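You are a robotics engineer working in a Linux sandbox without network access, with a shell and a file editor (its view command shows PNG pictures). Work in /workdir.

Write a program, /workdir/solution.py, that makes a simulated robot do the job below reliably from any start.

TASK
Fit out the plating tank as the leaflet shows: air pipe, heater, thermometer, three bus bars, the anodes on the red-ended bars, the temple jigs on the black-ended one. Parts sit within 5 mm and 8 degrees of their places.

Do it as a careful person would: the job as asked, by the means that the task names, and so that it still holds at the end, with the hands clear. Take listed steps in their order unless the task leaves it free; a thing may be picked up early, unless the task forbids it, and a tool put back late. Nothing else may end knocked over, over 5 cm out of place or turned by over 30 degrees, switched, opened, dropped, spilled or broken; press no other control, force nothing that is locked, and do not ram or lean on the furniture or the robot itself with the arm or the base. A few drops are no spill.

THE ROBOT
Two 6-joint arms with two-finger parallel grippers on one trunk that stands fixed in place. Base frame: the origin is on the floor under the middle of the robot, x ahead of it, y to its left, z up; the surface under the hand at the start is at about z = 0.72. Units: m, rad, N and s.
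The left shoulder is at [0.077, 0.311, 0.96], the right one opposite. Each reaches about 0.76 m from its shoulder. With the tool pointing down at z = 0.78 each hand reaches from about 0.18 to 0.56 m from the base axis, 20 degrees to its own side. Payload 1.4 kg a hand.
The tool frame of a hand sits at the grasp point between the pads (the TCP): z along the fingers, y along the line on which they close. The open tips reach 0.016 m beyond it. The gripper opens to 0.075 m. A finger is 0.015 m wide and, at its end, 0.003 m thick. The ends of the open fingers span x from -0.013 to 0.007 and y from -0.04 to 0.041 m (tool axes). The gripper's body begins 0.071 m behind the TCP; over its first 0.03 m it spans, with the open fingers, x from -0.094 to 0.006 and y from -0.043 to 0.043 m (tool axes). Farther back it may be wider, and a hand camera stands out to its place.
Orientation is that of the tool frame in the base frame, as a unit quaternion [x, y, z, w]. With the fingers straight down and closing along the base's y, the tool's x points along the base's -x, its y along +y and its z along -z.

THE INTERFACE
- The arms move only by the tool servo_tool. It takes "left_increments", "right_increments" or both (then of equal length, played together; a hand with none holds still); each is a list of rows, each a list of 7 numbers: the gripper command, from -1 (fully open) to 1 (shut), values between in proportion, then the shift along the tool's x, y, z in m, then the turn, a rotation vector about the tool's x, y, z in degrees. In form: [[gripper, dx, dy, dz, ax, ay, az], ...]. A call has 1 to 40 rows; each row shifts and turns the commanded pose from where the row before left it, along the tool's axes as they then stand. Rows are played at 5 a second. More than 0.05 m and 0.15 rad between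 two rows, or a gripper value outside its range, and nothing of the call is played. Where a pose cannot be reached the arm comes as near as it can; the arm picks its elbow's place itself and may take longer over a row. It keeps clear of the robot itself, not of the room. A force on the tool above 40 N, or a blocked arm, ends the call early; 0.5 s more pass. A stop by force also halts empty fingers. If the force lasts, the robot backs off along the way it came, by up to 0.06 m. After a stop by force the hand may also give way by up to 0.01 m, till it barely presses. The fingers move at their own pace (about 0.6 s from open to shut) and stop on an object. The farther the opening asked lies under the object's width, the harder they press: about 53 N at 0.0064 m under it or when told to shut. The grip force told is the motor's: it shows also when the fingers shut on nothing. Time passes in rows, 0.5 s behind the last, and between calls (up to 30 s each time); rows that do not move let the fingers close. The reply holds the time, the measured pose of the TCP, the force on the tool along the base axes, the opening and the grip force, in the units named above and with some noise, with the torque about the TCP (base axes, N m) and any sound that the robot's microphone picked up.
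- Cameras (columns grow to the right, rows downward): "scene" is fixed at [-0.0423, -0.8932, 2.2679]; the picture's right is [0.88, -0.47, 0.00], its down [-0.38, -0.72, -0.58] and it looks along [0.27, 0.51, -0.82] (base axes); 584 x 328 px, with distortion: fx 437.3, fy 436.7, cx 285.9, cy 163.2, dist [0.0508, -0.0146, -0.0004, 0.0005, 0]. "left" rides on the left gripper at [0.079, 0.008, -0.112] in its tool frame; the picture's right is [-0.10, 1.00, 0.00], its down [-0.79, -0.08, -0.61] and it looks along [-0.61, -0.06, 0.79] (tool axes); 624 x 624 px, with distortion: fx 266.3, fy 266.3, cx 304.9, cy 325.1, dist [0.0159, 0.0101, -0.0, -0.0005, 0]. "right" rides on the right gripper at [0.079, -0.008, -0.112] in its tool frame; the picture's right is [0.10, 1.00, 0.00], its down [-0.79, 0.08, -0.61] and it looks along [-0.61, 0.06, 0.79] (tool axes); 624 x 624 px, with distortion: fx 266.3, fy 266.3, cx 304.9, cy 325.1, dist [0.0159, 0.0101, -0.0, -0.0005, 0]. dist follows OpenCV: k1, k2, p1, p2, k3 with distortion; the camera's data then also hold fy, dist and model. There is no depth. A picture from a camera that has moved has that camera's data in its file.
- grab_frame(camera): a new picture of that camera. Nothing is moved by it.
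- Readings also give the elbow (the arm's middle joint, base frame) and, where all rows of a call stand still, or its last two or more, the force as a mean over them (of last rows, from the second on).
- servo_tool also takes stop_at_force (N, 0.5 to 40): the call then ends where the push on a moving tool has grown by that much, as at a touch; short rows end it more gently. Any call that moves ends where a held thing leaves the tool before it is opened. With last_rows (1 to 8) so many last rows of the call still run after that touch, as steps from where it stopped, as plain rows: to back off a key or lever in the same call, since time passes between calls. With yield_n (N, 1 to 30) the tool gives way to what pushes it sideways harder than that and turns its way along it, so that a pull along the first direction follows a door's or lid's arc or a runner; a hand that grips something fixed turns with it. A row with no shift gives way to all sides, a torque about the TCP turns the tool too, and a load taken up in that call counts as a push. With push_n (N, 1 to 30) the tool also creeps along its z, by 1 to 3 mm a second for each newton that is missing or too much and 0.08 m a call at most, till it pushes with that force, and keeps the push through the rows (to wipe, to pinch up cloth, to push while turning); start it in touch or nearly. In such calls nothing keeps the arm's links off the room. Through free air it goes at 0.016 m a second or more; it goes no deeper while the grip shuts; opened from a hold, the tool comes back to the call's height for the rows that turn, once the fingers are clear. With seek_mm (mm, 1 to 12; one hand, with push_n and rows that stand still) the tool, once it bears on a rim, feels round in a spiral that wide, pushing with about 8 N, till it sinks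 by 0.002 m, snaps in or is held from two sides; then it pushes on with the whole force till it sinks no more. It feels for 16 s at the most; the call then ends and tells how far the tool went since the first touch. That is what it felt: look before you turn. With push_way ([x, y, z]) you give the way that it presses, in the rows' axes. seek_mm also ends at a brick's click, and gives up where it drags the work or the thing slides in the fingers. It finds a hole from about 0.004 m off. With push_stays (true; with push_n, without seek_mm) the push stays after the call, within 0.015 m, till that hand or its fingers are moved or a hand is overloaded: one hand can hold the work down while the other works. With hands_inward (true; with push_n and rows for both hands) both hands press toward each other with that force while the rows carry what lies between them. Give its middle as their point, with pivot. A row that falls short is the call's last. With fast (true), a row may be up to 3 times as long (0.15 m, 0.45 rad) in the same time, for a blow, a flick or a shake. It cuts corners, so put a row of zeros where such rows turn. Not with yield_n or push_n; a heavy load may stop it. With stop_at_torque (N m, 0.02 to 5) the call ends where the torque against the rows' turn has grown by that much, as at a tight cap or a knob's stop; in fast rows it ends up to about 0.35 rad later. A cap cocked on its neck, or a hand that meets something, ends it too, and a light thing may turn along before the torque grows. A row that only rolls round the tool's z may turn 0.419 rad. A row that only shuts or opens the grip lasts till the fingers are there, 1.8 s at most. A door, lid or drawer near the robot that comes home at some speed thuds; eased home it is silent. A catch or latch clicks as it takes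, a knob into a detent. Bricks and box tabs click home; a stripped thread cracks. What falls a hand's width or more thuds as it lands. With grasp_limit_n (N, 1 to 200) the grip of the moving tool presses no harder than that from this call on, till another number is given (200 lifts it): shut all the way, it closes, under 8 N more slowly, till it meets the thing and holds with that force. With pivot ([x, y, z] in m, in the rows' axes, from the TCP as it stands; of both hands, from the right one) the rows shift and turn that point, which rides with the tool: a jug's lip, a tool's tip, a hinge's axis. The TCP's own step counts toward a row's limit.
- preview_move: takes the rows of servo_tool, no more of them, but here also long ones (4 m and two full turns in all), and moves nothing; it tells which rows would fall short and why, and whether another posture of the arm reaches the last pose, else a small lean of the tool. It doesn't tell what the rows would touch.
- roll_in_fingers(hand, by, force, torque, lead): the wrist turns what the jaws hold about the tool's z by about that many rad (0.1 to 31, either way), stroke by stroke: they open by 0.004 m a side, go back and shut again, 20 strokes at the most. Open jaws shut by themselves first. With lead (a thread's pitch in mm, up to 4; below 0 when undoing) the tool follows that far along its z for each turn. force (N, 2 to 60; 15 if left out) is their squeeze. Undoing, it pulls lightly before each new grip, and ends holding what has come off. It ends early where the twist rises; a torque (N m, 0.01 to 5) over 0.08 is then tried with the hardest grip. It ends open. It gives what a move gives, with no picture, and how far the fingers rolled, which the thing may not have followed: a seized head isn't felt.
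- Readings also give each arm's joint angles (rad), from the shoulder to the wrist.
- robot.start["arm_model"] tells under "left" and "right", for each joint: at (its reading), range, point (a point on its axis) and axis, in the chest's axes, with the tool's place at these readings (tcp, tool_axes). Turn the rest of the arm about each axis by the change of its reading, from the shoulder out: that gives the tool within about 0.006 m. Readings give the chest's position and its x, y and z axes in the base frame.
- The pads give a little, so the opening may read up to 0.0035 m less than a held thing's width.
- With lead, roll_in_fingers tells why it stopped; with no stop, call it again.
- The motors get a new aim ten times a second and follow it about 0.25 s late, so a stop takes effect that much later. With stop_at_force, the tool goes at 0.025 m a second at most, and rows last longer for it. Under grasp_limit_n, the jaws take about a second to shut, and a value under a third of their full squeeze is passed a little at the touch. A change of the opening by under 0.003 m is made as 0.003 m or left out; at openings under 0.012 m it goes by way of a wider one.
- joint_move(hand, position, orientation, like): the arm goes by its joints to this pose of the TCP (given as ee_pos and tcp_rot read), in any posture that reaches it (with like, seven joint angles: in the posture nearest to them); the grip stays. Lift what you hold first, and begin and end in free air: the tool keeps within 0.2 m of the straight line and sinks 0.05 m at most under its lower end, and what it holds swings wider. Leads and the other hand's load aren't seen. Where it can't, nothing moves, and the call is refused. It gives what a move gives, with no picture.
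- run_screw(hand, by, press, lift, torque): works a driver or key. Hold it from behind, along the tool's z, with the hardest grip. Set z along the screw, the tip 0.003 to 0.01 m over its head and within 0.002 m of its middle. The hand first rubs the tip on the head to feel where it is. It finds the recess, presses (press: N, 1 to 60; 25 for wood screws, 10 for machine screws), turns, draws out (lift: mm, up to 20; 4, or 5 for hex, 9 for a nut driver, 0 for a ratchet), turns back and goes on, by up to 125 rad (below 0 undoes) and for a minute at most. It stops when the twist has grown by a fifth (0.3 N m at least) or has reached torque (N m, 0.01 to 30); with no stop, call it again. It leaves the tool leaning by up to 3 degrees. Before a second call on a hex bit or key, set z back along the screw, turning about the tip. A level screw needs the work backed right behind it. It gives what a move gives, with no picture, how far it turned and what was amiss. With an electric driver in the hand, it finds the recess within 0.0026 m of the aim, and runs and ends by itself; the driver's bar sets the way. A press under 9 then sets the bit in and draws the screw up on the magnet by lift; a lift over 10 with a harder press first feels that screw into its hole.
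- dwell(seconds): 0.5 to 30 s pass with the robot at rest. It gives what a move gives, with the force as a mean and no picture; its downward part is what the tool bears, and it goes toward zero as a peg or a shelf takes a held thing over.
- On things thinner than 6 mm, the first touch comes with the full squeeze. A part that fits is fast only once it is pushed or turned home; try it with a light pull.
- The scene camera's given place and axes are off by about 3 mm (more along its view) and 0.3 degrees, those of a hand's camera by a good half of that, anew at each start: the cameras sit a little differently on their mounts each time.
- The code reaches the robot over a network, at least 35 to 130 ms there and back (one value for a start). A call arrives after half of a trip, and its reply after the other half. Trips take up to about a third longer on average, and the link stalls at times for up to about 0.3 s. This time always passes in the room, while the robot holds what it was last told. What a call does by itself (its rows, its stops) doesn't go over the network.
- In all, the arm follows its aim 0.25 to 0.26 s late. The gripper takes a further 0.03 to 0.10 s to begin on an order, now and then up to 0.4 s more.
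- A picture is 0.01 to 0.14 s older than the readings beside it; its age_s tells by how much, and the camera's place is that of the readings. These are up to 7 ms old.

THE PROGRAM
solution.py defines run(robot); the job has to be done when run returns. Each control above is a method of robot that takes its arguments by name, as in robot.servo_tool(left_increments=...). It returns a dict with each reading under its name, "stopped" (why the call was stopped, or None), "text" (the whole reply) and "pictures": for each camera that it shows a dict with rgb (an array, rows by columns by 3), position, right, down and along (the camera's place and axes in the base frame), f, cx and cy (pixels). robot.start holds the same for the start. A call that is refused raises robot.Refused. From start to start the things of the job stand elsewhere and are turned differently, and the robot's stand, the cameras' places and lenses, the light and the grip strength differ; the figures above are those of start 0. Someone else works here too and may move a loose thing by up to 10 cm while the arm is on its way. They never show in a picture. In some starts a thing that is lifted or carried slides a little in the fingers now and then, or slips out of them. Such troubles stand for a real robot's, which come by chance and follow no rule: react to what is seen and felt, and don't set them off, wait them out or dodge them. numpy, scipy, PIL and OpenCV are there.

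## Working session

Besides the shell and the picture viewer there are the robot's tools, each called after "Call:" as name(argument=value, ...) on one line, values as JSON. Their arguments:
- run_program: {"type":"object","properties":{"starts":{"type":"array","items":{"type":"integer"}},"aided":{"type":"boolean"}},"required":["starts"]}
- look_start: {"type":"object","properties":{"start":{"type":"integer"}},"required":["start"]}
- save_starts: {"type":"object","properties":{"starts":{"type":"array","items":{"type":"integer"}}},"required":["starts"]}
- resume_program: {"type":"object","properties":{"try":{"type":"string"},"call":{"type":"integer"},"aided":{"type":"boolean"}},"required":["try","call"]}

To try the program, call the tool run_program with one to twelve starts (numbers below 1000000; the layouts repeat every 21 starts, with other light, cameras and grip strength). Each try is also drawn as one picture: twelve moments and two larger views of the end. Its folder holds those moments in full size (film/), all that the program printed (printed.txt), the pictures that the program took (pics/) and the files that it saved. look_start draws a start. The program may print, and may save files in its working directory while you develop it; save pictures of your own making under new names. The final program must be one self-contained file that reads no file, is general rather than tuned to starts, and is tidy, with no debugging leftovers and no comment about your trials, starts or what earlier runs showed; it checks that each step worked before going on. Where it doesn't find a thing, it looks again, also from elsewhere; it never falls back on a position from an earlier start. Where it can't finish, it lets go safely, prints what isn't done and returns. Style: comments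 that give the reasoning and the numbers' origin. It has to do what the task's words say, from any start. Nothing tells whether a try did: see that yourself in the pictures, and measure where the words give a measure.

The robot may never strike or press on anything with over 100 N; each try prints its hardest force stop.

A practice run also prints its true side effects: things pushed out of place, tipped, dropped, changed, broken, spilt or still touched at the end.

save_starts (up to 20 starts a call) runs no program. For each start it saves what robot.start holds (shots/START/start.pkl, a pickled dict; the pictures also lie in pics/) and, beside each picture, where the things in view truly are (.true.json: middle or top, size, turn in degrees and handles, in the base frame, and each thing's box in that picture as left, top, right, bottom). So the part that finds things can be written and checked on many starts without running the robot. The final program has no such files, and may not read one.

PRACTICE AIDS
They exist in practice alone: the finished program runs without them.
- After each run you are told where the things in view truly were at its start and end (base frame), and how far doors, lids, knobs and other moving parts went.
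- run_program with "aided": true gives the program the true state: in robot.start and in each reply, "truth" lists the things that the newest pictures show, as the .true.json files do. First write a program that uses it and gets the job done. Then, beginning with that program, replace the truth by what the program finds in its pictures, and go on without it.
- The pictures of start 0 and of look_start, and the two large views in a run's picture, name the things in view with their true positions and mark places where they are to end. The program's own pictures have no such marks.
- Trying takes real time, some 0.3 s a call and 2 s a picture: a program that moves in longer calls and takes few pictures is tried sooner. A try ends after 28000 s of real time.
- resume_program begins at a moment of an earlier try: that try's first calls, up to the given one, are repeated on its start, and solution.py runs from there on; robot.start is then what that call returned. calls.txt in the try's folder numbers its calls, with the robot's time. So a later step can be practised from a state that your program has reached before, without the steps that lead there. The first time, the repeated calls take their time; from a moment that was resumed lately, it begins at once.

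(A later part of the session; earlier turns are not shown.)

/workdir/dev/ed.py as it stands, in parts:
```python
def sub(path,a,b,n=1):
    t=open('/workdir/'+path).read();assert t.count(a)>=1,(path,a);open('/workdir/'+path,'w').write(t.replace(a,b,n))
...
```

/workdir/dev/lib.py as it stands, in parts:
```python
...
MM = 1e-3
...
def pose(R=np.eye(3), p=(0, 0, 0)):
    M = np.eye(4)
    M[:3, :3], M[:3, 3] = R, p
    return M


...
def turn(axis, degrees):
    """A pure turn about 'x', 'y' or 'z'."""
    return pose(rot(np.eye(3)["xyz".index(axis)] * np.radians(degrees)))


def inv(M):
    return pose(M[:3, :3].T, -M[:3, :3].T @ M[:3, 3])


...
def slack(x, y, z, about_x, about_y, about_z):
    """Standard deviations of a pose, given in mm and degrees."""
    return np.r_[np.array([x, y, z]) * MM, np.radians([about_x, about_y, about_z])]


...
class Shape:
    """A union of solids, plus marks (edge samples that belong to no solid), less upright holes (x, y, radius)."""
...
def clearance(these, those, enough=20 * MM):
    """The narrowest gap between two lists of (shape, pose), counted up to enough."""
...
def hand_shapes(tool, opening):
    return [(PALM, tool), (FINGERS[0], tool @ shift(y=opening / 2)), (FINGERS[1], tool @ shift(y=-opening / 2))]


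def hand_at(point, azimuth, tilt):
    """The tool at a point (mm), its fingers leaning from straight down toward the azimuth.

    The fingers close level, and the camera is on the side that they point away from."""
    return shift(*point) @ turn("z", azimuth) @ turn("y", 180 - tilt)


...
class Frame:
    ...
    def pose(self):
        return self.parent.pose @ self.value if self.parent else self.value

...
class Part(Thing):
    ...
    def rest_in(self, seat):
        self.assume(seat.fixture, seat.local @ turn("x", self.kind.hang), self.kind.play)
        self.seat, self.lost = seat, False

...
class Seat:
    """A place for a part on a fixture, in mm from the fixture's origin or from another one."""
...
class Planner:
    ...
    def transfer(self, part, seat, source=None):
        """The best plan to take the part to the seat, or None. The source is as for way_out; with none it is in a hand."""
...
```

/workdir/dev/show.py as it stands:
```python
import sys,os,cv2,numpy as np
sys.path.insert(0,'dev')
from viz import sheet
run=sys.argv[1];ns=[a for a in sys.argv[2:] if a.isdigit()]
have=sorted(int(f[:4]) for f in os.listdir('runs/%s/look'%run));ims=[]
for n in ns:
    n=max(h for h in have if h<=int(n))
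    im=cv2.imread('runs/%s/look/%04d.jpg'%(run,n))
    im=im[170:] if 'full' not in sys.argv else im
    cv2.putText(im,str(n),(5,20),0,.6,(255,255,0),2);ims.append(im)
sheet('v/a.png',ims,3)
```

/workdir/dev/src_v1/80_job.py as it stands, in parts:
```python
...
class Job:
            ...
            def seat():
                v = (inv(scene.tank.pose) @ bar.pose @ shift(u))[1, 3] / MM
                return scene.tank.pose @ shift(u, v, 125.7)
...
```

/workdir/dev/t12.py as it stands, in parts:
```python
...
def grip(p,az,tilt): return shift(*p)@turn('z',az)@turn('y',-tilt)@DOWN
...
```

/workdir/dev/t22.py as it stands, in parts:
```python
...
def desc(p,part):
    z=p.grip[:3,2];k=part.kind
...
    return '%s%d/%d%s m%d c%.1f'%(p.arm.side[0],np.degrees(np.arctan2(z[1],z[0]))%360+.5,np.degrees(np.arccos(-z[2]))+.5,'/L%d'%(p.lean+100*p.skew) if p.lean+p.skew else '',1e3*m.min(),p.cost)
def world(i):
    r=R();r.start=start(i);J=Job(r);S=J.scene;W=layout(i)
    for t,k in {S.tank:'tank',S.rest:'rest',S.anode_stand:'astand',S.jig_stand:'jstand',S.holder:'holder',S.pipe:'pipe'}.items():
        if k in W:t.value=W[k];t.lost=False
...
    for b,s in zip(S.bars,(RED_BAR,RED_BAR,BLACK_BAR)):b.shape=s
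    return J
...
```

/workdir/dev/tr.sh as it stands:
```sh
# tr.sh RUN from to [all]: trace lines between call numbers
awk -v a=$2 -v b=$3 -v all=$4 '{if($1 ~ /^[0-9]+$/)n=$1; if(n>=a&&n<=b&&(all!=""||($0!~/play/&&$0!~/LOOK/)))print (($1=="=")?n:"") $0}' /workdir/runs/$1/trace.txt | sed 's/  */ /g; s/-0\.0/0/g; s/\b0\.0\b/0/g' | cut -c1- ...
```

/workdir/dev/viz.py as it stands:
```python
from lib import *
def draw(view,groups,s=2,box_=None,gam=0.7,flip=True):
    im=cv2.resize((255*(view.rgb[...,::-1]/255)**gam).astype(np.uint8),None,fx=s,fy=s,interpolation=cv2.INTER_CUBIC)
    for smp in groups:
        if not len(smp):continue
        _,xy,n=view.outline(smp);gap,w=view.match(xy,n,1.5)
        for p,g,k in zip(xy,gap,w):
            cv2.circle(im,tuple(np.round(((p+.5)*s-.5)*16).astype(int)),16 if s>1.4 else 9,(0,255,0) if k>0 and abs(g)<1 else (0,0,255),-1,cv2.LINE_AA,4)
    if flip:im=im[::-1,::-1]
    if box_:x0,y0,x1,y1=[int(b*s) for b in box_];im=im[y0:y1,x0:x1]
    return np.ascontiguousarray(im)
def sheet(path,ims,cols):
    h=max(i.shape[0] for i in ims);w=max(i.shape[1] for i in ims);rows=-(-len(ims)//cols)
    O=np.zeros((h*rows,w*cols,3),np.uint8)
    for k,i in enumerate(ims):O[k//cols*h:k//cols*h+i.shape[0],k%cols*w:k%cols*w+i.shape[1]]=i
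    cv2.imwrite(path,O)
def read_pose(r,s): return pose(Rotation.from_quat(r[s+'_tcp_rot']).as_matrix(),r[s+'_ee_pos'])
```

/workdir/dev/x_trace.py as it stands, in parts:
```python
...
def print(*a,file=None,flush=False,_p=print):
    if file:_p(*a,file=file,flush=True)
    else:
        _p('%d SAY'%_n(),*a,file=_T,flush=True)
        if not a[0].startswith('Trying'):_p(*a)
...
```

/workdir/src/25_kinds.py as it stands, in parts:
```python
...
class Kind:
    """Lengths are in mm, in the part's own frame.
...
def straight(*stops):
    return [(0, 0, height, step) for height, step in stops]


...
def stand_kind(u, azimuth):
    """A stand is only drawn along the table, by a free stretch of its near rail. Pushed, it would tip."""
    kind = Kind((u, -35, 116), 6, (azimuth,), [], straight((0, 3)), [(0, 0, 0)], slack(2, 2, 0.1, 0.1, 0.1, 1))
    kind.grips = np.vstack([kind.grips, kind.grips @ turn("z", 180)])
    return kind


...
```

```bash
cd /workdir && cat src/20_models.py src/25_kinds.py src/70_planner.py
```

```text
# --------------------------------------------------------- models of the things
#
# All sizes are in mm. They were measured by fitting these very models to hand-camera
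# pictures from many sides, and are good to about 0.3 mm. In every thing's own frame x
# runs along its long side to the robot's right, y away from the robot and z up.

def both(low, high):
    """A range and its mirror image."""
    return (low, high), (-low, -high)


def tank_shape():
    """Walls with three chamfered notches at each end, two sockets, six studs on the floor."""
    solids, holes = [box((-125, 125), (-75, 75), (0, 7.8))], [(-111, 26, 6.7), (111, 26, 3.4)]
    for s in (-1, 1):
        end = (s * 125, s * 133)
        solids += [box((-125, 125), (s * 75, s * 83), (0, 118)), box(end, (-83, 83), (0, 110)),
                   box((s * 99, s * 125), (15, 36.8), (102, 118))]
        for t in (-1, 1):
            for outline in ([(3.6, 110), (3.6, 116), (5.6, 118), (42.4, 118), (44.4, 116), (44.4, 110)],
                            [(51.6, 110), (51.6, 116), (53.6, 118), (83, 118), (83, 110)]):
                solids.append(prism(end, [(t * y, z) for y, z in outline]))
        stud = [(0, 7.8), (0, 12.8), (3.5, 17.7), (7, 17.7), (7, 7.8)]
        solids += [prism((x - 6, x + 6), [(s * (30.3 + a), z) for a, z in stud]) for x in (-50, 50)]
        solids.append(Solid([(s * (86.2 + a), y, z) for y in (-8, 8) for a, z in stud]))
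    return Shape(solids, [mark for x, y, radius in holes for mark in circle((x, y, 118), radius)], holes)


def stand_shape(half_length):
    """Two rails, as thick as a bus bar, on four posts."""
    post = half_length - 7.5
    solids = [box((-half_length, half_length), (-59.7, 59.7), (0, 11.5))]
    for y in (-35, 35):
        solids.append(box((-post, post), (y - 3, y + 3), (102.4, 117.5)))
        solids += [box(x, (y - 7.7, y + 7.7), (11.5, 119.7)) for x in both(post, half_length - 0.2)]
    return Shape(solids)


def holder_shape():
    solids = [box((-54.8, 54.8), (-29.8, 29.8), (0, 11.6)), box((-47.3, 47.3), (-15.8, 15.8), (82.1, 103.7))]
    solids += [box(x, (-15.8, 15.8), (11.6, 103.7)) for x in both(47.3, 54.8)]
    return Shape(solids, holes=[(-25, 0, 6.7), (25, 0, 3.4)])


def rest_shape():
    solids = [box((-104, 104), (-43.7, 43.7), (0, 4.6))]
    for x in both(96, 104):
        solids.append(box(x, (-43.7, 43.7), (4.6, 12.3)))
        solids += [box(x, y, (12.3, 17.9)) for y in both(5.4, 24.6) + both(35.4, 43.7)]
    return Shape(solids)


def hook(strap):
    """Tab, bridge, strap and chamfered lip. The origin is where the bridge rests on a bar."""
    x = (-8.9, 8.9)
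    return [box(x, (-2.8, 2.8), (3, 27.8)), box(x, (-6.9, 6.9), (0, 3)), box(x, (4, 6.9), (-strap, 0)),
            prism(x, [(-4, 0), (-6.9, 0), (-6.9, -13.6), (-4, -8.8)])]


def upright(low, high, radius, rims="", x=0, y=0):
    return rod((x, y, low), (x, y, high), radius, rims)


def pipe_shape():
    """A flat loop, its origin under the middle, and a riser with a collar."""
    runs = [(-80, 24, 80, 24), (-108, -24, 80, -24), (-80, -24, -80, 24), (80, -24, 80, 24)]
    riser = [(5.1, 118.8, 4.9, ""), (118.8, 142, 7.9, "ab"), (142, 154.3, 3.5, "b")]
    return Shape([rod((a, b, 5.1), (c, d, 5.1), 4.9) for a, b, c, d in runs]
                 + [upright(*piece, x=-108, y=-24) for piece in riser])


def bar_shape(hook_place=None):
    """A flat bar with end caps. Two white rings, 25 mm apart, mark each hook's place."""
    solids = [box((-136, 136), (-2.9, 2.9), (-7.7, 7.7))]
    solids += [box(x, (-5.6, 5.6), (-9.3, 9.3)) for x in both(136, 159.3)]
    ring, marks = [(-3.1, -7.7), (-3.1, 7.9), (3.1, 7.9), (3.1, -7.7)], []
    for s, edge in itertools.product((-1, 1), (-13.5, -11.5, 11.5, 13.5) if hook_place else ()):
        for a, b, step in zip(ring, ring[1:], (4, 1, 4)):
            marks += line((s * hook_place + edge, *a), (s * hook_place + edge, *b), step=step)
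    return Shape(solids, marks)


def finger_shape(s):
    """A wedge with a straight edge on the camera's side, and its slide. The pad stands out to y = 0."""
    tip, middle, root = ([(x, s * y, z) for x in (back, 6) for y in (1.2, thick)]
                         for z, back, thick in ((16, -5, 3), (-30, -33, 12), (-62, -62, 23)))
    return Shape([Solid(tip + middle), Solid(middle + root),
                  box((-92, 8), (-s * 35, s * 23), (-74, -66)), box((-92, 8), (s * 1.2, s * 23), (-66, -61))])


TANK = tank_shape()
ANODE_STAND = stand_shape(82)
JIG_STAND = stand_shape(74)
HOLDER = holder_shape()
BAR_REST = rest_shape()
PIPE = pipe_shape()
HEATER = Shape([upright(0, 29.6, 11.9, "ab"), upright(29.6, 36, 6.9, "b"), upright(-80, 0, 5.9)],
               ball((0, 0, -80), 5.9))
THERMOMETER = Shape([upright(0, 14, 7.8, "a"), upright(14, 27.8, 13.3, "ab"), upright(-83.3, 0, 2.7)],
                    ball((0, 0, -83.3), 2.7))
BAR, RED_BAR, BLACK_BAR = bar_shape(), bar_shape(50), bar_shape(60)
ANODE = Shape(hook(46) + [box((-24.8, 24.8), (6.9, 11.9), (-93.8, -24))])
JIG = Shape(hook(93.6) + [box((-52, 52), (6.9, 8.9), (z - 2, z + 2)) for z in (-40, -56, -72, -88)])

# The hand, in the tool frame: fingers, body with motor and wrist, camera on its stick.
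FINGERS = finger_shape(1), finger_shape(-1)
PALM = Shape([box((-94, 9), (-44, 44), (-90, -71)), rod((-44, 0, -90), (-44, 0, -200), 31)])
CAMERA = Shape([rod((-15, 0, -125), (79, 0, -118), 12), box((66, 99), (-21, 21), (-135, -104))])
LIMB = Shape([rod((-20, 0, 0), (280, 0, 0), 38)])  # upper arm or forearm

# The furniture, in the base frame: the table, the leaflet on its bench at the back, and
# the shelf that carries the robot's arms.
FURNITURE = Shape([box((280, 950), (-750, 600), (680, 720)), box((685, 950), (-320, 180), (720, 845)),
                   Solid([(x, y, z) for y in (-290, 150) for x, z in ((690, 840), (950, 840), (885, 1110))]),
                   box((-50, 165), (-430, 430), (850, 895))])


def hand_shapes(tool, opening):
    return [(PALM, tool), (FINGERS[0], tool @ shift(y=opening / 2)), (FINGERS[1], tool @ shift(y=-opening / 2))]


def hand_at(point, azimuth, tilt):
    """The tool at a point (mm), its fingers leaning from straight down toward the azimuth.

    The fingers close level, and the camera is on the side that they point away from."""
    return shift(*point) @ turn("z", azimuth) @ turn("y", 180 - tilt)
# ------------------------------------------------- how each part is handled

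class Kind:
    """Lengths are in mm, in the part's own frame.

    The pads close on width at point, from one of the azimuths. way_out leads from the
    seat up into free air and way_in back down. Their rows are (u, v, height, step): a
    place to stop at and the length of the steps that lead there. u counts away from the
    fixture's middle. tips are the points that have to be right on the way. Let go, the
    part tilts by hang and has so much play in its seat. Where the reach is short, it may
    lean toward the robot by one of the leans, about a point pivots[n] below it at stop n.
    Where room is short, the pads may tip it toward the robot by one of the skews as they close."""

    def __init__(self, point, width, azimuths, way_out, way_in, tips, play, hang=0, leans=(0,), pivots=(), skews=(0,)):
        self.point, self.width, self.opening = np.array(point) * MM, width, width + 16
        self.way_out, self.way_in, self.tips = way_out, way_in, np.array(tips) * MM
        self.play, self.hang, self.leans, self.pivots, self.skews = play, hang, leans, pivots, skews
        self.grips = np.array([hand_at(point, azimuth, tilt) for azimuth in azimuths for tilt in range(10, 58, 3)])
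        # A part that has fallen may have to be taken at any tilt, off the pads' middle, or by the fingertips alone.
        steep = np.array([hand_at(point, azimuth, tilt) for azimuth in azimuths for tilt in range(-90, 91, 10)])
        self.odd_grips = np.vstack([steep @ shift(x, 0, z) for x in (0, -5, 5) for z in (0, -6, -11)])


def straight(*stops):
    return [(0, 0, height, step) for height, step in stops]


def rod_kind(width):
    """Heater and thermometer reach 86 mm into holes with under a millimetre to spare."""
    return Kind((0, 0, 21), width, range(0, 360, 10), straight((9, 3), (96, 8)),
                straight((108, 3), (93, 3), (76, 2.5), (0, 8)), [(0, 0, -85)], slack(0.5, 0.5, 0.3, 1, 1, 0.1))


def hook_kind(way_down, tip, hang, inward=0, **leaning):
    """A hook passes its bar a little behind its seat, so that strap and plate clear it. Before
    its lip, which is 14 mm long, gets there, it is drawn in until the strap touches the bar.
    It is set upright before it is lifted: aslant, lip and strap would lock on the bar."""
    return Kind((0, 0, 21.5), 17.8, (90,), [(0, 0, 1, 7), (0, 0, 16, 4), (-inward, 1, 26, 5), (-inward, 1, 106, 12)],
                [(-inward, *stop) for stop in way_down] + [(0, -1.5, 22, 5), (0, 0, 0, 3)],
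                [tip], slack(2, 0.6, 0.3, 1.3, 0.3, 1), hang, **leaning)


def stand_kind(u, azimuth):
    """A stand is only drawn along the table, by a free stretch of its near rail. Pushed, it would tip."""
    kind = Kind((u, -35, 116), 6, (azimuth,), [], straight((0, 3)), [(0, 0, 0)], slack(2, 2, 0.1, 0.1, 0.1, 1))
    kind.grips = np.vstack([kind.grips, kind.grips @ turn("z", 180)])
    return kind


KINDS = {
    "anode stand": stand_kind(0, 0),
    "jig stand": stand_kind(38, 180),
    "air pipe": Kind((-108, -24, 130), 15.8, range(0, 360, 10), straight((25, 8)),
                     straight((125, 4), (60, 12), (20, 8), (0, 3)), [(-80, -24, 0), (80, 24, 0)],
                     slack(1.2, 1.2, 0.3, 0.7, 0.3, 0.8)),
    "heater": rod_kind(23.8),
    "thermometer": rod_kind(26.6),
    # The far bar lies beyond the reach of an upright hand. Leaning, it still finds its
    # notches by their chamfers, and it rights itself when let go. Its upper edge is kept
    # clear of the dial and the heater's head first, its lower edge over the notches later.
    "bus bar": Kind((0, 0, 6), 5.8, (0, 180), straight((12, 4), (45, 12)),
                    straight((45, 3), (24, 5), (16, 3), (9, 3), (0, 2.5)), [(-129, 0, -8), (129, 0, -8)],
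                    slack(2, 0.7, 0.3, 0.6, 0.1, 0.3), leans=range(0, 35, 2), pivots=(-3, -2, 2, 7, 7.7),
                    skews=(0, 6, 12)),
    "anode": hook_kind([(3.5, 110, 4), (3.5, 42, 10)], (0, 0, -10), -4.7, leans=(0, 4, 8, 12), pivots=(110,)),
    # A jig's wires would graze the heater's head or the dial: it comes down 11 mm farther in.
    "jig": hook_kind([(2, 114, 3), (2, 102, 3), (2, 86, 3), (1.5, 44, 10)], (0, 5, -50), -2.2, inward=11),
}
# ------------------------------------------------------------------- planning

# Which arm takes a part by which grip to which seat. For skew and lean, see Kind.
Plan = collections.namedtuple("Plan", "cost arm grip skew lean seat")


def poses_in(seat, kind, lean):
    # A leaning bar cannot sink as far into its notches: 0.1 mm less a degree.
    poses = [seat.pose @ shift(u * np.sign(seat.u), v, height) for u, v, height, _ in kind.way_in]
    for stop, depth in enumerate(kind.pivots):
        short = max(0, 0.1 * lean - kind.way_in[stop][2])
        poses[stop] = poses[stop] @ shift(z=short - depth) @ turn("x", lean) @ shift(z=depth)
    return poses


class Planner:
    def __init__(self, scene):
        self.scene = scene

    def obstacles(self, without):
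        return self.scene.shapes(without) + [(FURNITURE, np.eye(4))]

    def escape(self, part):
        """A way out for a part that is astray: a sidestep, then up or along its own length to above the rims.

        Returns the poses, and whether that way is free."""
        M, obstacles = part.pose, self.scene.shapes([part])
        rise = max(25 * MM, TABLE + 130 * MM - apply(M, part.shape.corners)[:, 2].min())
        ways = [(pose(p=side * MM * M[:3, 1] + (0, 0, 4 * MM)) @ M, pose(p=side * MM * M[:3, 1] + rise * along) @ M)
                for side in (0, -4, 4, -8, 8, -12, 12) for along in [np.eye(3)[2]] + [M[:3, 2]] * int(M[2, 2] > 0.7)]
        gaps = np.array([[clearance([(part.shape, P)], obstacles, 3 * MM) for P in [A] + subdivide([A, B], 6)]
                         for A, B in ways])
        best = np.argmax(gaps.mean(1) + gaps.min(1) - [0.1 * distance(A, M) for A, _ in ways])
        # Errors may put the part a little inside what it leans on. But it must not lift what lies above it.
        return [M, *ways[best]], gaps[best].min() > min(0, clearance([(part.shape, M)], obstacles)) - 3 * MM

    def way_out(self, part, source, skew=0):
        """The part's poses from a seat, or from where it is, into free air; and the step lengths between them."""
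        if source is part and part.astray:
            return self.escape(part)[0], (3, 6)
        kind, start = part.kind, source.pose @ turn("x", skew)
        outward = np.sign((part.seat if source is part else source).u)
        poses = [start @ turn("x", -kind.hang) @ shift(u * outward, v, height) for u, v, height, _ in kind.way_out]
        return [start] + poses, [stop[3] for stop in kind.way_out]

    def transfer(self, part, seat, source=None):
        """The best plan to take the part to the seat, or None. The source is as for way_out; with none it is in a hand."""
        kind, options = part.kind, []
        arms, grips, skews = self.scene.arms, kind.grips, kind.skews
        if source is None:
            arms, grips, skews = [arm for arm in arms if arm.held is part], inv(part.value)[None], (0,)
        elif source is part and part.astray:
            if not self.escape(part)[1]:
                return None
            grips, skews = kind.odd_grips, (0,)
        ways = {skew: self.way_out(part, source, skew)[0] if source else [] for skew in skews}
        # Prefer a hand that is near upright and has the part in the middle of its pads, ...
        oddness = (np.abs(np.degrees(np.arccos(-grips[:, 2, 2])) - 25) / 10
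                   + np.linalg.norm(grips[:, :3, 3] - kind.point, axis=1) / (4 * MM))
        for arm, skew, lean in itertools.product(arms, skews, kind.leans):
            tools = np.array(ways[skew] + poses_in(seat, kind, lean))[:, None] @ grips
            margin = arm.links.margin(tools).min(0)
            wrist_yaw = np.degrees(np.abs(arm.linkage.angles(tools)[..., 4])).max(0)
            # ... straight on its arm and well inside its range.
            costs = oddness + wrist_yaw / 30 + (skew + lean) / 5 + ((0.035 - margin).clip(0) / 0.012) ** 2
            options += [(Plan(costs[i], arm, grips[i], skew, lean, seat), i, tools[-1, i])
                        for i in np.flatnonzero(margin > (6 * MM if source else 2 * MM))]
        obstacles, best = self.obstacles([part]), None

        def gap(tool):
            """The fingertips should keep 4 mm from things, the rest of the hand 12 mm."""
            return min(3 * clearance(hand_shapes(tool, kind.opening)[1:], obstacles, 4 * MM),
                       clearance([(PALM, tool), (CAMERA, tool)], obstacles, 12 * MM))

        @functools.cache
        def gap_at_source(i, skew):
            least = 12 * MM
            for height in (0, 30, 60, 100) if source else ():  # the hand comes straight down
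                least = least > 0 and min(least, gap(raised(ways[skew][0] @ grips[i], height)))
            return least

        for plan, i, seated in sorted(options, key=lambda option: option[0].cost):
            if best and plan.cost > best.cost:
                break
            least = gap_at_source(i, plan.skew) > 0 and min(gap_at_source(i, plan.skew), gap(seated))
            plan = plan._replace(cost=plan.cost + (12 * MM - least) / (2 * MM))
            if least > 0 and (not best or plan.cost < best.cost):
                best = plan
        return best

    def route(self, arm, goal):
        """Tool poses from where the hand is to the goal: up by the shoulder, across by the joints, down."""
        start, root = arm.hand.pose, arm.links.root
        obstacles = self.obstacles([arm.held])
        obstacles += [s for other in self.scene.arms if other is not arm
                      for s in other.shapes() + [(CAMERA, other.hand.pose)]]

        def gap(tool):
            load = [(arm.held.shape, tool @ arm.held.value)] if arm.held else []
            return clearance(hand_shapes(tool, arm.opening) + [(CAMERA, tool)] + load, obstacles, 25 * MM)

        def lifted(tool, height):
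            q = arm.linkage.angles(inv(root) @ tool)
            angle = max(0, height - tool[2, 3]) / np.linalg.norm(tool[:2, 3] - root[:2, 3] - arm.linkage.base[:2])
            return arm.links.nearest(q + angle * np.array([0, -1, 0, 0.5, 0, 0]))

        best, ends = (-np.inf, None), [(tool, gap(tool)) for tool in (start, goal)]
        for height in (0, 0.94, 0.97, 1.0, 1.03, 1.06, 1.1):
            corners = [lifted(start, 0), lifted(start, height), lifted(goal, height), lifted(goal, 0)]
            way = [root @ arm.linkage.tool(a + (b - a) * share) for a, b in zip(corners, corners[1:])
                   for share in np.linspace(0, 1, int(np.abs(b - a).max() / 0.04) + 2)[1:] if (a != b).any()]
            way = way or [start]
            # The gap may be as narrow as it is at either end, and must widen from there.
            spare = min(gap(tool) - min(20 * MM, *(g + 0.15 * distance(tool, end) - MM for end, g in ends))
                        for tool in way)
            best = max(best, (spare, way), key=lambda option: option[0])
            if spare >= 0:
                break
        if best[0] < -12 * MM:
            raise Trouble("no free way for the %s hand" % arm.side)
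        return best[1]
```

```bash
cd /workdir && bash dev/tr.sh 028_start87 268 322 all | cut -c1-220; ls runs/028_start87/look | head -100 | tr '\n' ' '
```

```text
 268 r play1 at [562 -178 888] miss [0.4 -0.1 0.5] [0.3 -1.0 -0.6] trim [-4.2 0.6 -1.8] F [-0 1 -4] w 42.6 
 270 LOOK r tank 0.83 anode 0.68 jig s 0.75
270 = thermometer 0.72 seat[-0.2 0.1 0.2][0.3 -0.2 0] sd[0.4 0.4 0.2] grip[-0.1 1.2 35.0][-0.8 0.1 -1.6] true[2.4 1.0 1.6] tilt 0
 271 r play1 at [561 -178 896] miss [-1.0 -0.3 -1.8] [0.2 -0.6 -0.4] trim [-4.3 0.6 -2.1] F [6 0 -1] w 42.6 
 272 r play1 at [563 -178 908] miss [1.6 0.4 1.3] [0.3 -1.0 -0.4] trim [-4.0 0.7 -1.4] F [-0 0 -4] w 42.6 
 273 r play1 at [562 -178 917] miss [0.5 0.2 0.6] [0.3 -0.9 -0.4] trim [-4.6 0.6 -2.0] F [0 -0 -4] w 42.6 
273 PICK jig stand right az 180 tilt 25 lean 0
 274 r play38 at [487 -332 931] miss [2.8 -1.0 0.7] [-0.4 -0.5 0] trim [0 0 0] F [-2 2 2] w 21.7 
 276 LOOK r tank 0.78 jig s 0.76 bar r 0.79
276 = jig stand 0.77 grip[1.1 5.0 95.4][0.9 0 0.1] true[2.2 -0.6 0.2] tilt 0
 277 r play1 at [481 -332 873] miss [-1.4 -0.5 -0.1] [0.2 0.3 -0.3] trim [0 0 0] F [-2 -0 2] w 21.7 
 279 LOOK r tank 0.81 jig s 0.78 bar r 0.85
279 = jig stand 0.81 grip[1.7 2.0 37.2][0.5 0.1 -0.4] true[2.4 -0.7 0.1] tilt 0
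 280 r play1 at [484 -332 868] miss [2.0 -0.5 -0.7] [-0.2 -0.3 -0.1] trim [-0.1 0.6 0.5] F [-1 0 3] w 21.7 
 281 r play1 at [483 -331 864] miss [0.7 0.1 -0.3] [-0.2 -0.2 -0.1] trim [-0.9 0.8 0.8] F [0 -1 3] w 21.7 
 282 r play1 at [483 -331 860] miss [0 0.2 0.6] [-0.2 -0.2 -0.1] trim [-1.2 0.8 0.9] F [-2 -0 2] w 21.7 
 283 r play1 at [484 -331 855] miss [0.7 0.2 0] [-0.2 -0.1 -0.1] trim [-1.2 0.7 0.7] F [-1 -1 2] w 21.7 
 284 r play1 at [484 -331 850] miss [0.9 0.1 -0.5] [-0.1 -0.1 -0.1] trim [-1.5 0.6 0.7] F [-3 2 1] w 21.7 
 285 r play1 at [483 -332 845] miss [0.2 -0.4 -0.5] [-0.2 0 -0.3] trim [-1.9 0.6 0.9] F [-1 0 2] w 21.7 
 286 r play1 at [483 -332 841] miss [0.3 -0.1 0] [-0.2 -0.1 -0.1] trim [-2.0 0.7 1.1] F [-2 0 2] w 21.7 
 287 r play1 at [483 -332 836] miss [0 -0.4 0.2] [-0.2 0 -0.3] trim [-2.1 0.8 1.1] F [-0 0 3] w 21.7 
 289 LOOK r tank 0.80 jig s 0.79 bar r 0.84
289 = jig stand 0.78 grip[2.5 0.7 -0.9][0.4 -0.2 -0.4] true[2.0 -0.9 -0.9] tilt 0
 290 r play1 at [483 -331 836] miss [0.7 -0.8 0.6] [-0.2 -0.3 -0.3] trim [-1.7 1.1 1.6] F [-4 1 2] w 21.7 
 291 r play2 at [483 -331 837] miss [0.2 -0.6 0.8] [-0.2 -0.1 -0.3] trim [-1.7 1.1 1.6] F [0 -1 1] w 14.1 
 292 r play2 at [482 -331 837] miss [0.1 -0.3 0.8] [-0.1 0.1 -0.2] trim [-1.7 1.1 1.6] F [-8 3 0] w 22.0 
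292 SAY Trying again: the fingers did not close on the jig stand.
 293 r play1 at [482 -331 846] miss [0 -0.4 -0.3] [-0.1 0.1 -0.1] trim [-1.8 1.2 1.3] F [1 -0 -3] w 22.0 
 294 r play1 at [483 -330 856] miss [0.5 0.3 0.3] [0 0.1 0.1] trim [-1.8 1.4 1.4] F [2 -0 -3] w 22.0 
 295 r play1 at [483 -330 866] miss [0.3 0.7 0.6] [0 0.1 0] trim [-2.0 1.3 1.3] F [1 -1 -3] w 22.0 
 296 r play1 at [483 -331 875] miss [0.2 -0.3 0.2] [-0.1 0.1 -0.2] trim [-2.1 1.0 1.0] F [0 -1 -3] w 22.0 
 297 r play1 at [484 -331 884] miss [0.8 0.1 0.5] [0 0.1 0] trim [-2.1 1.1 1.0] F [2 -0 -3] w 22.0 
 298 r play1 at [482 -330 894] miss [-0.5 0.2 0.2] [-0.1 0.2 0] trim [-2.5 1.1 0.8] F [2 -1 -3] w 22.0 
 299 r play1 at [483 -330 903] miss [-0.1 0.7 0.1] [0 0.2 0] trim [-2.3 1.0 0.7] F [1 -2 -3] w 22.0 
 300 r play1 at [484 -331 912] miss [0.7 -0.2 0.3] [0 0.2 0] trim [-2.2 0.7 0.7] F [1 -1 -3] w 22.0 
 301 r play1 at [483 -330 922] miss [0.1 0.6 0.2] [0 0.2 0] trim [-2.5 0.8 0.5] F [1 -1 -3] w 22.0 
301 PICK jig stand right az 180 tilt 25 lean 0
 302 r play1 at [486 -331 931] miss [2.1 -0.2 0.9] [-0.3 -0.3 0] trim [0 0 0] F [-1 1 -2] w 22.0 
 304 LOOK r tank 0.76 jig s 0.74 bar r 0.77
304 = jig stand 0.81 grip[1.8 1.7 93.9][0.2 -0.3 -0.1] true[2.3 -0.9 -0.6] tilt 0
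 305 r play1 at [483 -327 876] miss [0.3 2.5 1.2] [0 0.4 0.3] trim [0 0 0] F [-1 0 2] w 22.0 
 307 LOOK r tank 0.75 jig s 0.78 bar r 0.86
307 = jig stand 0.81 grip[-1.3 1.1 38.1][0.2 -0.2 0.3] true[2.4 -0.9 -0.4] tilt 0
 308 r play1 at [485 -329 869] miss [2.2 1.0 -0.1] [-0.2 -0.1 0.3] trim [-0.4 -0.5 0.4] F [-1 1 3] w 22.0 
 309 r play1 at [484 -330 864] miss [1.4 -0.2 -0.4] [-0.1 -0.1 0.3] trim [-1.3 -0.9 0.5] F [0 0 2] w 22.0 
 310 r play1 at [484 -331 861] miss [1.0 -0.7 0.5] [-0.3 -0.4 0.3] trim [-1.9 -0.8 0.6] F [-0 -0 2] w 22.0 
 311 r play1 at [483 -331 856] miss [-0.1 -1.1 0.1] [-0.3 -0.2 0.1] trim [-2.3 -0.5 0.4] F [-0 0 3] w 22.0 
 312 r play1 at [483 -331 851] miss [0.2 -0.7 0] [-0.3 -0.4 0.3] trim [-2.2 0 0.4] F [-2 1 3] w 22.0 
 313 r play1 at [483 -331 846] miss [0.1 -0.6 -0.2] [-0.3 -0.3 0.3] trim [-2.3 0.3 0.4] F [-1 1 1] w 22.0 
 314 r play1 at [483 -331 841] miss [0.5 -0.6 -0.4] [-0.3 -0.2 0.3] trim [-2.3 0.5 0.5] F [-1 1 3] w 22.0 
 315 r play1 at [483 -331 838] miss [0.4 -0.4 0.8] [-0.3 -0.4 0.3] trim [-2.5 0.8 0.7] F [-1 -0 1] w 22.0 
 317 LOOK r tank 0.72 jig s 0.80 bar r 0.84
317 = jig stand 0.78 grip[0 0.9 0.9][0.7 -0.2 0.5] true[2.4 -0.9 -0.4] tilt 0
 318 r play1 at [482 -330 835] miss [-0.7 0.8 -0.9] [-0.2 -0.4 0.3] trim [-2.4 1.1 0.7] F [3 -1 1] w 22.0 
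 319 r play2 at [482 -331 835] miss [0 0.4 -0.7] [-0.1 -0.5 0.3] trim [-2.4 1.1 0.7] F [-9 5 -1] w 13.7 
 320 r play2 at [482 -331 836] miss [-0.1 0.7 -0.6] [-0.1 -0.5 0.3] trim [-2.4 1.1 0.7] F [-1 0 1] w 21.7 
320 SAY Trying again: the fingers did not close on the jig stand.
 321 r play1 at [482 -330 847] miss [-0.7 1.0 1.3] [0 -0.1 0.2] trim [-2.3 0.9 1.0] F [1 -0 -2] w 21.7 
 322 r play1 at [483 -331 856] miss [0.1 -0.2 0.8] [0 0 0.2] trim [-2.0 0.5 0.4] F [2 -0 -4] w 21.7 
0006.jpg 0010.jpg 0014.jpg 0018.jpg 0021.jpg 0024.jpg 0034.jpg 0042.jpg 0048.jpg 0052.jpg 0059.jpg 0067.jpg 0074.jpg 0084.jpg 0091.jpg 0098.jpg 0101.jpg 0111.jpg 0117.jpg 0133.jpg 0136.jpg 0144.jpg 0151.jpg 0160.jpg 0173.jpg 0180.jpg 0187.jpg 0190.jpg 0200.jpg 0208.jpg 0225.jpg 0228.jpg 0235.jpg 0242.jpg 0251.jpg 0263.jpg 0270.jpg 0276.jpg 0279.jpg 0289.jpg 0304.jpg 0307.jpg 0317.jpg 0332.jpg 0335.jpg 0345.jpg 0363.jpg 0366.jpg 0376.jpg 0391.jpg 0394.jpg 0404.jpg 0423.jpg 0426.jpg 0436.jpg 0454.jpg 0457.jpg 0467.jpg 0484.jpg 0487.jpg 0497.jpg 0515.jpg 0518.jpg 0528.jpg 0546.jpg 0549.jpg 0559.jpg 0577.jpg 0580.jpg 0590.jpg 0605.jpg 0608.jpg 0618.jpg 
```

```bash
cd /workdir && python3 dev/show.py 028_start87 289 full
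```

```text
(no output)
```

View /workdir/v/a.png

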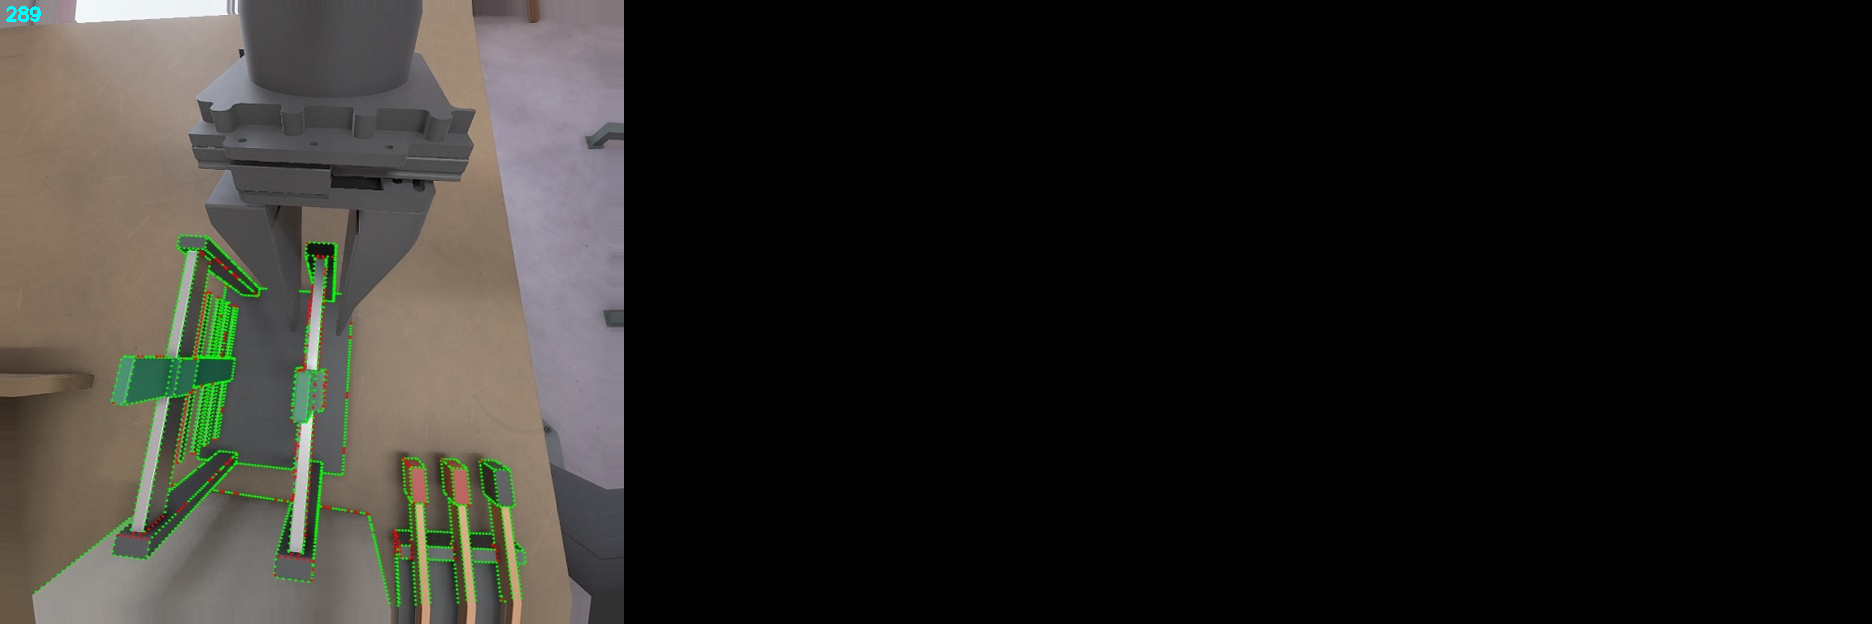

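```bash
cd /workdir && sed -n 1,110p src/60_scene.py; cat dev/t22.py; cat dev/snap.py
```

```text
# ------------------------------------------------------------ what stands where

ANYWHERE = slack(150, 150, 0.3, 0.1, 0.1, 30)
ASTRAY = slack(6, 6, 6, 8, 5, 5)  # a part that has missed its seat
FEWEST_SAMPLES = 20
# A thing that is where the fit puts it shows about 0.75 of its edges. Chance gives 0.25,
# and a fit that has slid along the thing's own long edges up to 0.6.
SEEN, SURE = 0.45, 0.62


class Thing(Frame):
    def __init__(self, table, name, shape):
        super().__init__(table.belief, table, np.eye(4), ANYWHERE)
        self.name, self.shape, self.lost = name, shape, True

    @property
    def located(self):
        return not self.lost and self.parent.located


class Part(Thing):
    """A thing that the hands move. Its home is where it is kept beforehand, its seat where it last rested."""

    def __init__(self, table, name, shape, home=None):
        super().__init__(table, name, shape)
        self.kind, self.home, self.seat = KINDS[name], home, None
        if home:
            self.rest_in(home)

    def rest_in(self, seat):
        self.assume(seat.fixture, seat.local @ turn("x", self.kind.hang), self.kind.play)
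        self.seat, self.lost = seat, False

    @property
    def astray(self):
        """Whether it lies anyhow, rather than more or less in the seat where it last rested."""
        return distance(self.pose, self.seat.pose) > 8 * MM or angle_between(self.pose, self.seat.pose) > 15

    def sits_in(self, seat):
        """The task allows 5 mm and 8 degrees; some of that is kept back for errors of measurement.

        Each end is judged by itself: a bar that is perched on one wall is 6 mm high there."""
        resting, ends = seat.pose @ turn("x", self.kind.hang), self.kind.tips * [1, 1, 0]
        along, across, up = np.abs(apply(inv(resting) @ self.pose, ends) - ends).max(0) / MM
        return (self.located and self.parent is seat.fixture and along < 4.5 and np.hypot(across, up) < 3.5
                and angle_between(self.pose, resting) < 7)


class Seat:
    """A place for a part on a fixture, in mm from the fixture's origin or from another one."""

    def __init__(self, fixture, u, v, z, origin=np.eye(4)):
        self.fixture, self.u, self.v, self.z, self.origin = fixture, u, v, z, origin

    @property
    def local(self):
        return self.origin @ shift(self.u, self.v, self.z)

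    @property
    def pose(self):
        return self.fixture.pose @ self.local


class BarSeat(Seat):
    """A hook's place on a bus bar in the tank. The bar has some play in its notches."""

    def __init__(self, tank, bar, u):
        super().__init__(tank, u, 0, 125.7)
        self.bar = bar

    @property
    def local(self):
        u, v, _ = apply(self.bar.value, (self.u * MM, 0, 7.7 * MM)) / MM
        return shift((u + self.u) / 2, v, self.z)


class Scene:
    """The things on the table, and the means to find and measure them in pictures."""

    def __init__(self, belief, arms):
        self.belief, self.arms = belief, arms
        self.table = table = Frame(belief, None, np.eye(4), np.zeros(6))
        self.tank = Thing(table, "tank", TANK)
        self.anode_stand = Part(table, "anode stand", ANODE_STAND)
        self.jig_stand = Part(table, "jig stand", JIG_STAND)
        self.holder = Thing(table, "heater holder", HOLDER)
        self.rest = Thing(table, "bar rest", BAR_REST)
        self.pipe = Part(table, "air pipe", PIPE)
        self.heater = Part(table, "heater", HEATER, Seat(self.holder, -25, 0, 103.7))
        self.thermometer = Part(table, "thermometer", THERMOMETER, Seat(self.holder, 25, 0, 103.7))
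        self.bars = [Part(table, "bus bar", BAR, Seat(self.rest, 0, v, 20)) for v in (30, 0, -30)]
        self.anodes = [Part(table, "anode", ANODE, Seat(self.anode_stand, u, v, 117.7))
                       for v in (-35, 35) for u in (37, -37)]
        self.jigs = [Part(table, "jig", JIG, Seat(self.jig_stand, 0, v, 117.7)) for v in (-35, 35)]
        self.fixtures = [self.tank, self.anode_stand, self.jig_stand, self.holder, self.rest]
        self.things = [frame for frame in belief.frames if isinstance(frame, Thing)]

    def load_of(self, fixture):
        return [t for t in self.things if t.parent is fixture and not t.lost]

    def shapes(self, without=()):
        return [(t.shape, t.pose) for t in self.things if t.located and t not in without]

    def jostle(self, fixture):
        """Nothing is screwed down: a touch may shift a fixture a little, and its load within its play."""
        if fixture is not self.table:
            fixture.loosen(slack(0.6, 0.6, 0, 0, 0, 0.3))
            for part in self.load_of(fixture):
                part.loosen(0.25 * part.kind.play)

# plans on all layouts, ideal world
import sys,time;sys.path.insert(0,'dev')
from lib import *;from layouts import *
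class R:pass
def desc(p,part):
    z=p.grip[:3,2];k=part.kind
    m=p.arm.links.margin(np.array(poses_in(p.seat,k,p.lean)+J_.planner.way_out(part,part,p.skew)[0])@p.grip)
    return '%s%d/%d%s m%d c%.1f'%(p.arm.side[0],np.degrees(np.arctan2(z[1],z[0]))%360+.5,np.degrees(np.arccos(-z[2]))+.5,'/L%d'%(p.lean+100*p.skew) if p.lean+p.skew else '',1e3*m.min(),p.cost)
def world(i):
    r=R();r.start=start(i);J=Job(r);S=J.scene;W=layout(i)
    for t,k in {S.tank:'tank',S.rest:'rest',S.anode_stand:'astand',S.jig_stand:'jstand',S.holder:'holder',S.pipe:'pipe'}.items():
        if k in W:t.value=W[k];t.lost=False
    S.pipe.seat=S.pipe.home=Seat(S.table,0,0,0,S.pipe.value)
    for b,s in zip(S.bars,(RED_BAR,RED_BAR,BLACK_BAR)):b.shape=s
    return J
def dry(J,which=None):
    global J_;J_=J
    out=[]
    for n,st in enumerate(J.steps()):
        o=[]
        if not st.part.located:o.append('?');st.part.rest_in(st.seat)
        if which and n not in which:st.part.rest_in(st.seat);continue
        while not st.part.sits_in(st.seat) and len(o)<4:
            try:p=J.plan(st)
            except Trouble:o.append('NONE');st.part.rest_in(st.seat);break
            o.append(desc(p,st.part))
            if p.seat is not st.seat:
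                d=J.planner.transfer(st.part,st.seat,st.part)
                if d:o[-1]='(direct %s) '%desc(d,st.part)+o[-1]
            st.part.rest_in(p.seat)
        out.append(' + '.join(o))
    return ' | '.join(out)
if __name__=='__main__':
  which=eval(sys.argv[1])
  for i in map(int,sys.argv[2:]):
    t0=time.time();print(i,dry(world(i),which),'%.1fs'%(time.time()-t0),flush=True)
# Rebuilds the job as it stood before a look of a recorded run.
import sys,pickle;sys.path.insert(0,'/workdir/dev')
from viz import *
import lib
class Run:
    def __init__(s,name):
        s.name=name;f=open('/workdir/runs/%s/log.pkl'%name,'rb');s.start=pickle.load(f);s.calls=[]
        while True:
            try:s.calls.append(pickle.load(f))
            except EOFError:break
        f=open('/workdir/runs/%s/snap.pkl'%name,'rb');s.snaps={}
        while True:
            try:d=pickle.load(f);s.snaps[d['n']]=d
            except EOFError:break
        s.job=Job(s)
    def picture(s,n):
        p=s.calls[n-1][2]['pictures'][s.snaps[n]['side']];return dict(p,rgb=cv2.imdecode(p['rgb'],1))
    def truth(s,n):return s.calls[n-1][2].get('truth',[])
    def at(s,n,view=True):
        d=s.snaps[n];j=s.job;F=j.belief.frames;j.belief.cov=d['cov']
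        for f,(p,v,l) in zip(F,d['frames']):
            f.parent=None if p is None else F[p];f.value=v
            if l is not None:f.lost=l
        for b,k in zip(j.scene.bars,d['bars']):b.shape=[BAR,RED_BAR,BLACK_BAR][k]
        for a,(q,o,h) in zip(j.arms,d['arms']):
            a.links.q=q;a.links._terms=a.links.terms(q);a.opening=o;a.held=None if h is None else F[h]
        arm=j.left if d['side']=='left' else j.right
        if view:j.view=View(s.picture(n))
        return j,arm
    def true_error(s,n,p):
        T=[t for t in s.truth(n) if p.name in t['name']]
        if not T:return None,None
        c=apply(p.pose,p.shape.centre-[0,0,.003*(p.name in('heater','thermometer'))]);t=min(T,key=lambda t:np.linalg.norm(c-t['centre']))
        return (t['centre']-c)/MM,t
def f1(v,k=1):return '['+' '.join('%.*f'%(k,x) for x in v)+']'
def dd(D):return f1(D[:3,3]/MM)+f1(np.degrees(rotvec(D)))
```

```bash
cd /workdir && cat dev/ed.py && python3 - <<'E'
import sys;sys.path.insert(0,'dev')
from ed import *
sub('src/25_kinds.py','''    """A stand is only drawn along the table, by a free stretch of its near rail. Pushed, it would tip."""
    kind = Kind((u, -35, 116), 6, (azimuth,), [], straight((0, 3)), [(0, 0, 0)], slack(2, 2, 0.1, 0.1, 0.1, 1))
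    kind.grips = np.vstack([kind.grips, kind.grips @ turn("z", 180)])
    return kind
''','''    """A stand is only drawn along the table, by a free stretch of its near rail. Pushed, it would tip.

    The stretch is 56 mm long. Tilted by 28 degrees, the fingers' wedge covers 40 mm of it."""
    kind = Kind((u, -35, 119), 6, (azimuth,), [], straight((0, 3)), [(0, 0, 0)], slack(2, 2, 0.1, 0.1, 0.1, 1))
    kind.grips = np.array([hand_at((u, -35, 119), azimuth, tilt) @ turn("z", roll)
                           for tilt in range(10, 29, 3) for roll in (0, 180)])
    return kind
''')
sub('src/25_kinds.py','stand_kind(0, 0)','stand_kind(6, 0)')
sub('src/25_kinds.py','stand_kind(38, 180)','stand_kind(31, 180)')
E
bash dev/build.sh
cat > dev/t60.py <<'E'
import sys;sys.path.insert(0,'dev')
from t22 import *
import t22
J=world(3);S=J.scene
for st,load in ((S.jig_stand,S.jigs),(S.anode_stand,S.anodes)):
    posts=Shape([s for i,s in enumerate(st.shape.solids) if i in (2,3,5,6)])
    ob=[(posts,np.eye(4))]+[(p.shape,p.value) for p in load]
    print(st.name,[round(clearance(hand_shapes(g,6)[1:],ob,20*MM)/MM,1) for g in st.kind.grips])
for i in range(21):
    J=world(i);S=J.scene;t22.J_=J
    steps=J.steps()
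    for s in steps[:3]:s.part.rest_in(s.seat)
    o=[]
    for st in (S.jig_stand,S.anode_stand):
        g=min(clearance([(s.part.shape,s.seat.pose)],[(st.shape,st.pose)],60*MM) for s in steps[3:6])/MM
        tank=S.tank.pose;r=[]
        for way in (18,42):
            pull=pose(p=way*MM*tank[:3,0]*np.sign((inv(tank)@st.pose)[0,3]))
            p=J.planner.transfer(st,Seat(S.table,0,0,0,pull@st.pose),st)
            r.append('%s%s'%(desc(p,st),' flip' if p.grip[2,0]>0 else '') if p else 'NONE')
        o.append('%5.1f %s'%(g,r))
    print(i,*o)
E
OMP_NUM_THREADS=1 python3 dev/t60.py
```

```text
def sub(path,a,b,n=1):
    t=open('/workdir/'+path).read();assert t.count(a)>=1,(path,a);open('/workdir/'+path,'w').write(t.replace(a,b,n))
def cut(path,a,b,new):
    t=open('/workdir/'+path).read();i=t.index(a);j=t.index(b,i) if b else len(t);open('/workdir/'+path,'w').write(t[:i]+new+t[j:])
jig stand [np.float64(0.3), np.float64(9.9), np.float64(0.3), np.float64(9.4), np.float64(1.8), np.float64(9.0), np.float64(3.3), np.float64(7.9), np.float64(4.6), np.float64(6.3), np.float64(5.9), np.float64(4.7), np.float64(7.6), np.float64(4.4)]
anode stand [np.float64(-0.9), np.float64(-0.9), np.float64(0.2), np.float64(-0.9), np.float64(1.8), np.float64(-0.9), np.float64(3.4), np.float64(-0.9), np.float64(4.4), np.float64(-0.9), np.float64(5.9), np.float64(-0.9), np.float64(7.6), np.float64(-0.9)]Traceback (most recent call last):
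  File "/workdir/dev/t60.py", line 19, in <module>
    p=J.planner.transfer(st,Seat(S.table,0,0,0,pull@st.pose),st)
  File "/workdir/dev/lib.py", line 1519, in transfer
    elif source is part and part.astray:
                            ^^^^^^^^^^^
  File "/workdir/dev/lib.py", line 1115, in astray
    return distance(self.pose, self.seat.pose) > 8 * MM or angle_between(self.pose, self.seat.pose) > 15
                               ^^^^^^^^^^^^^^
AttributeError: 'NoneType' object has no attribute 'pose'
```

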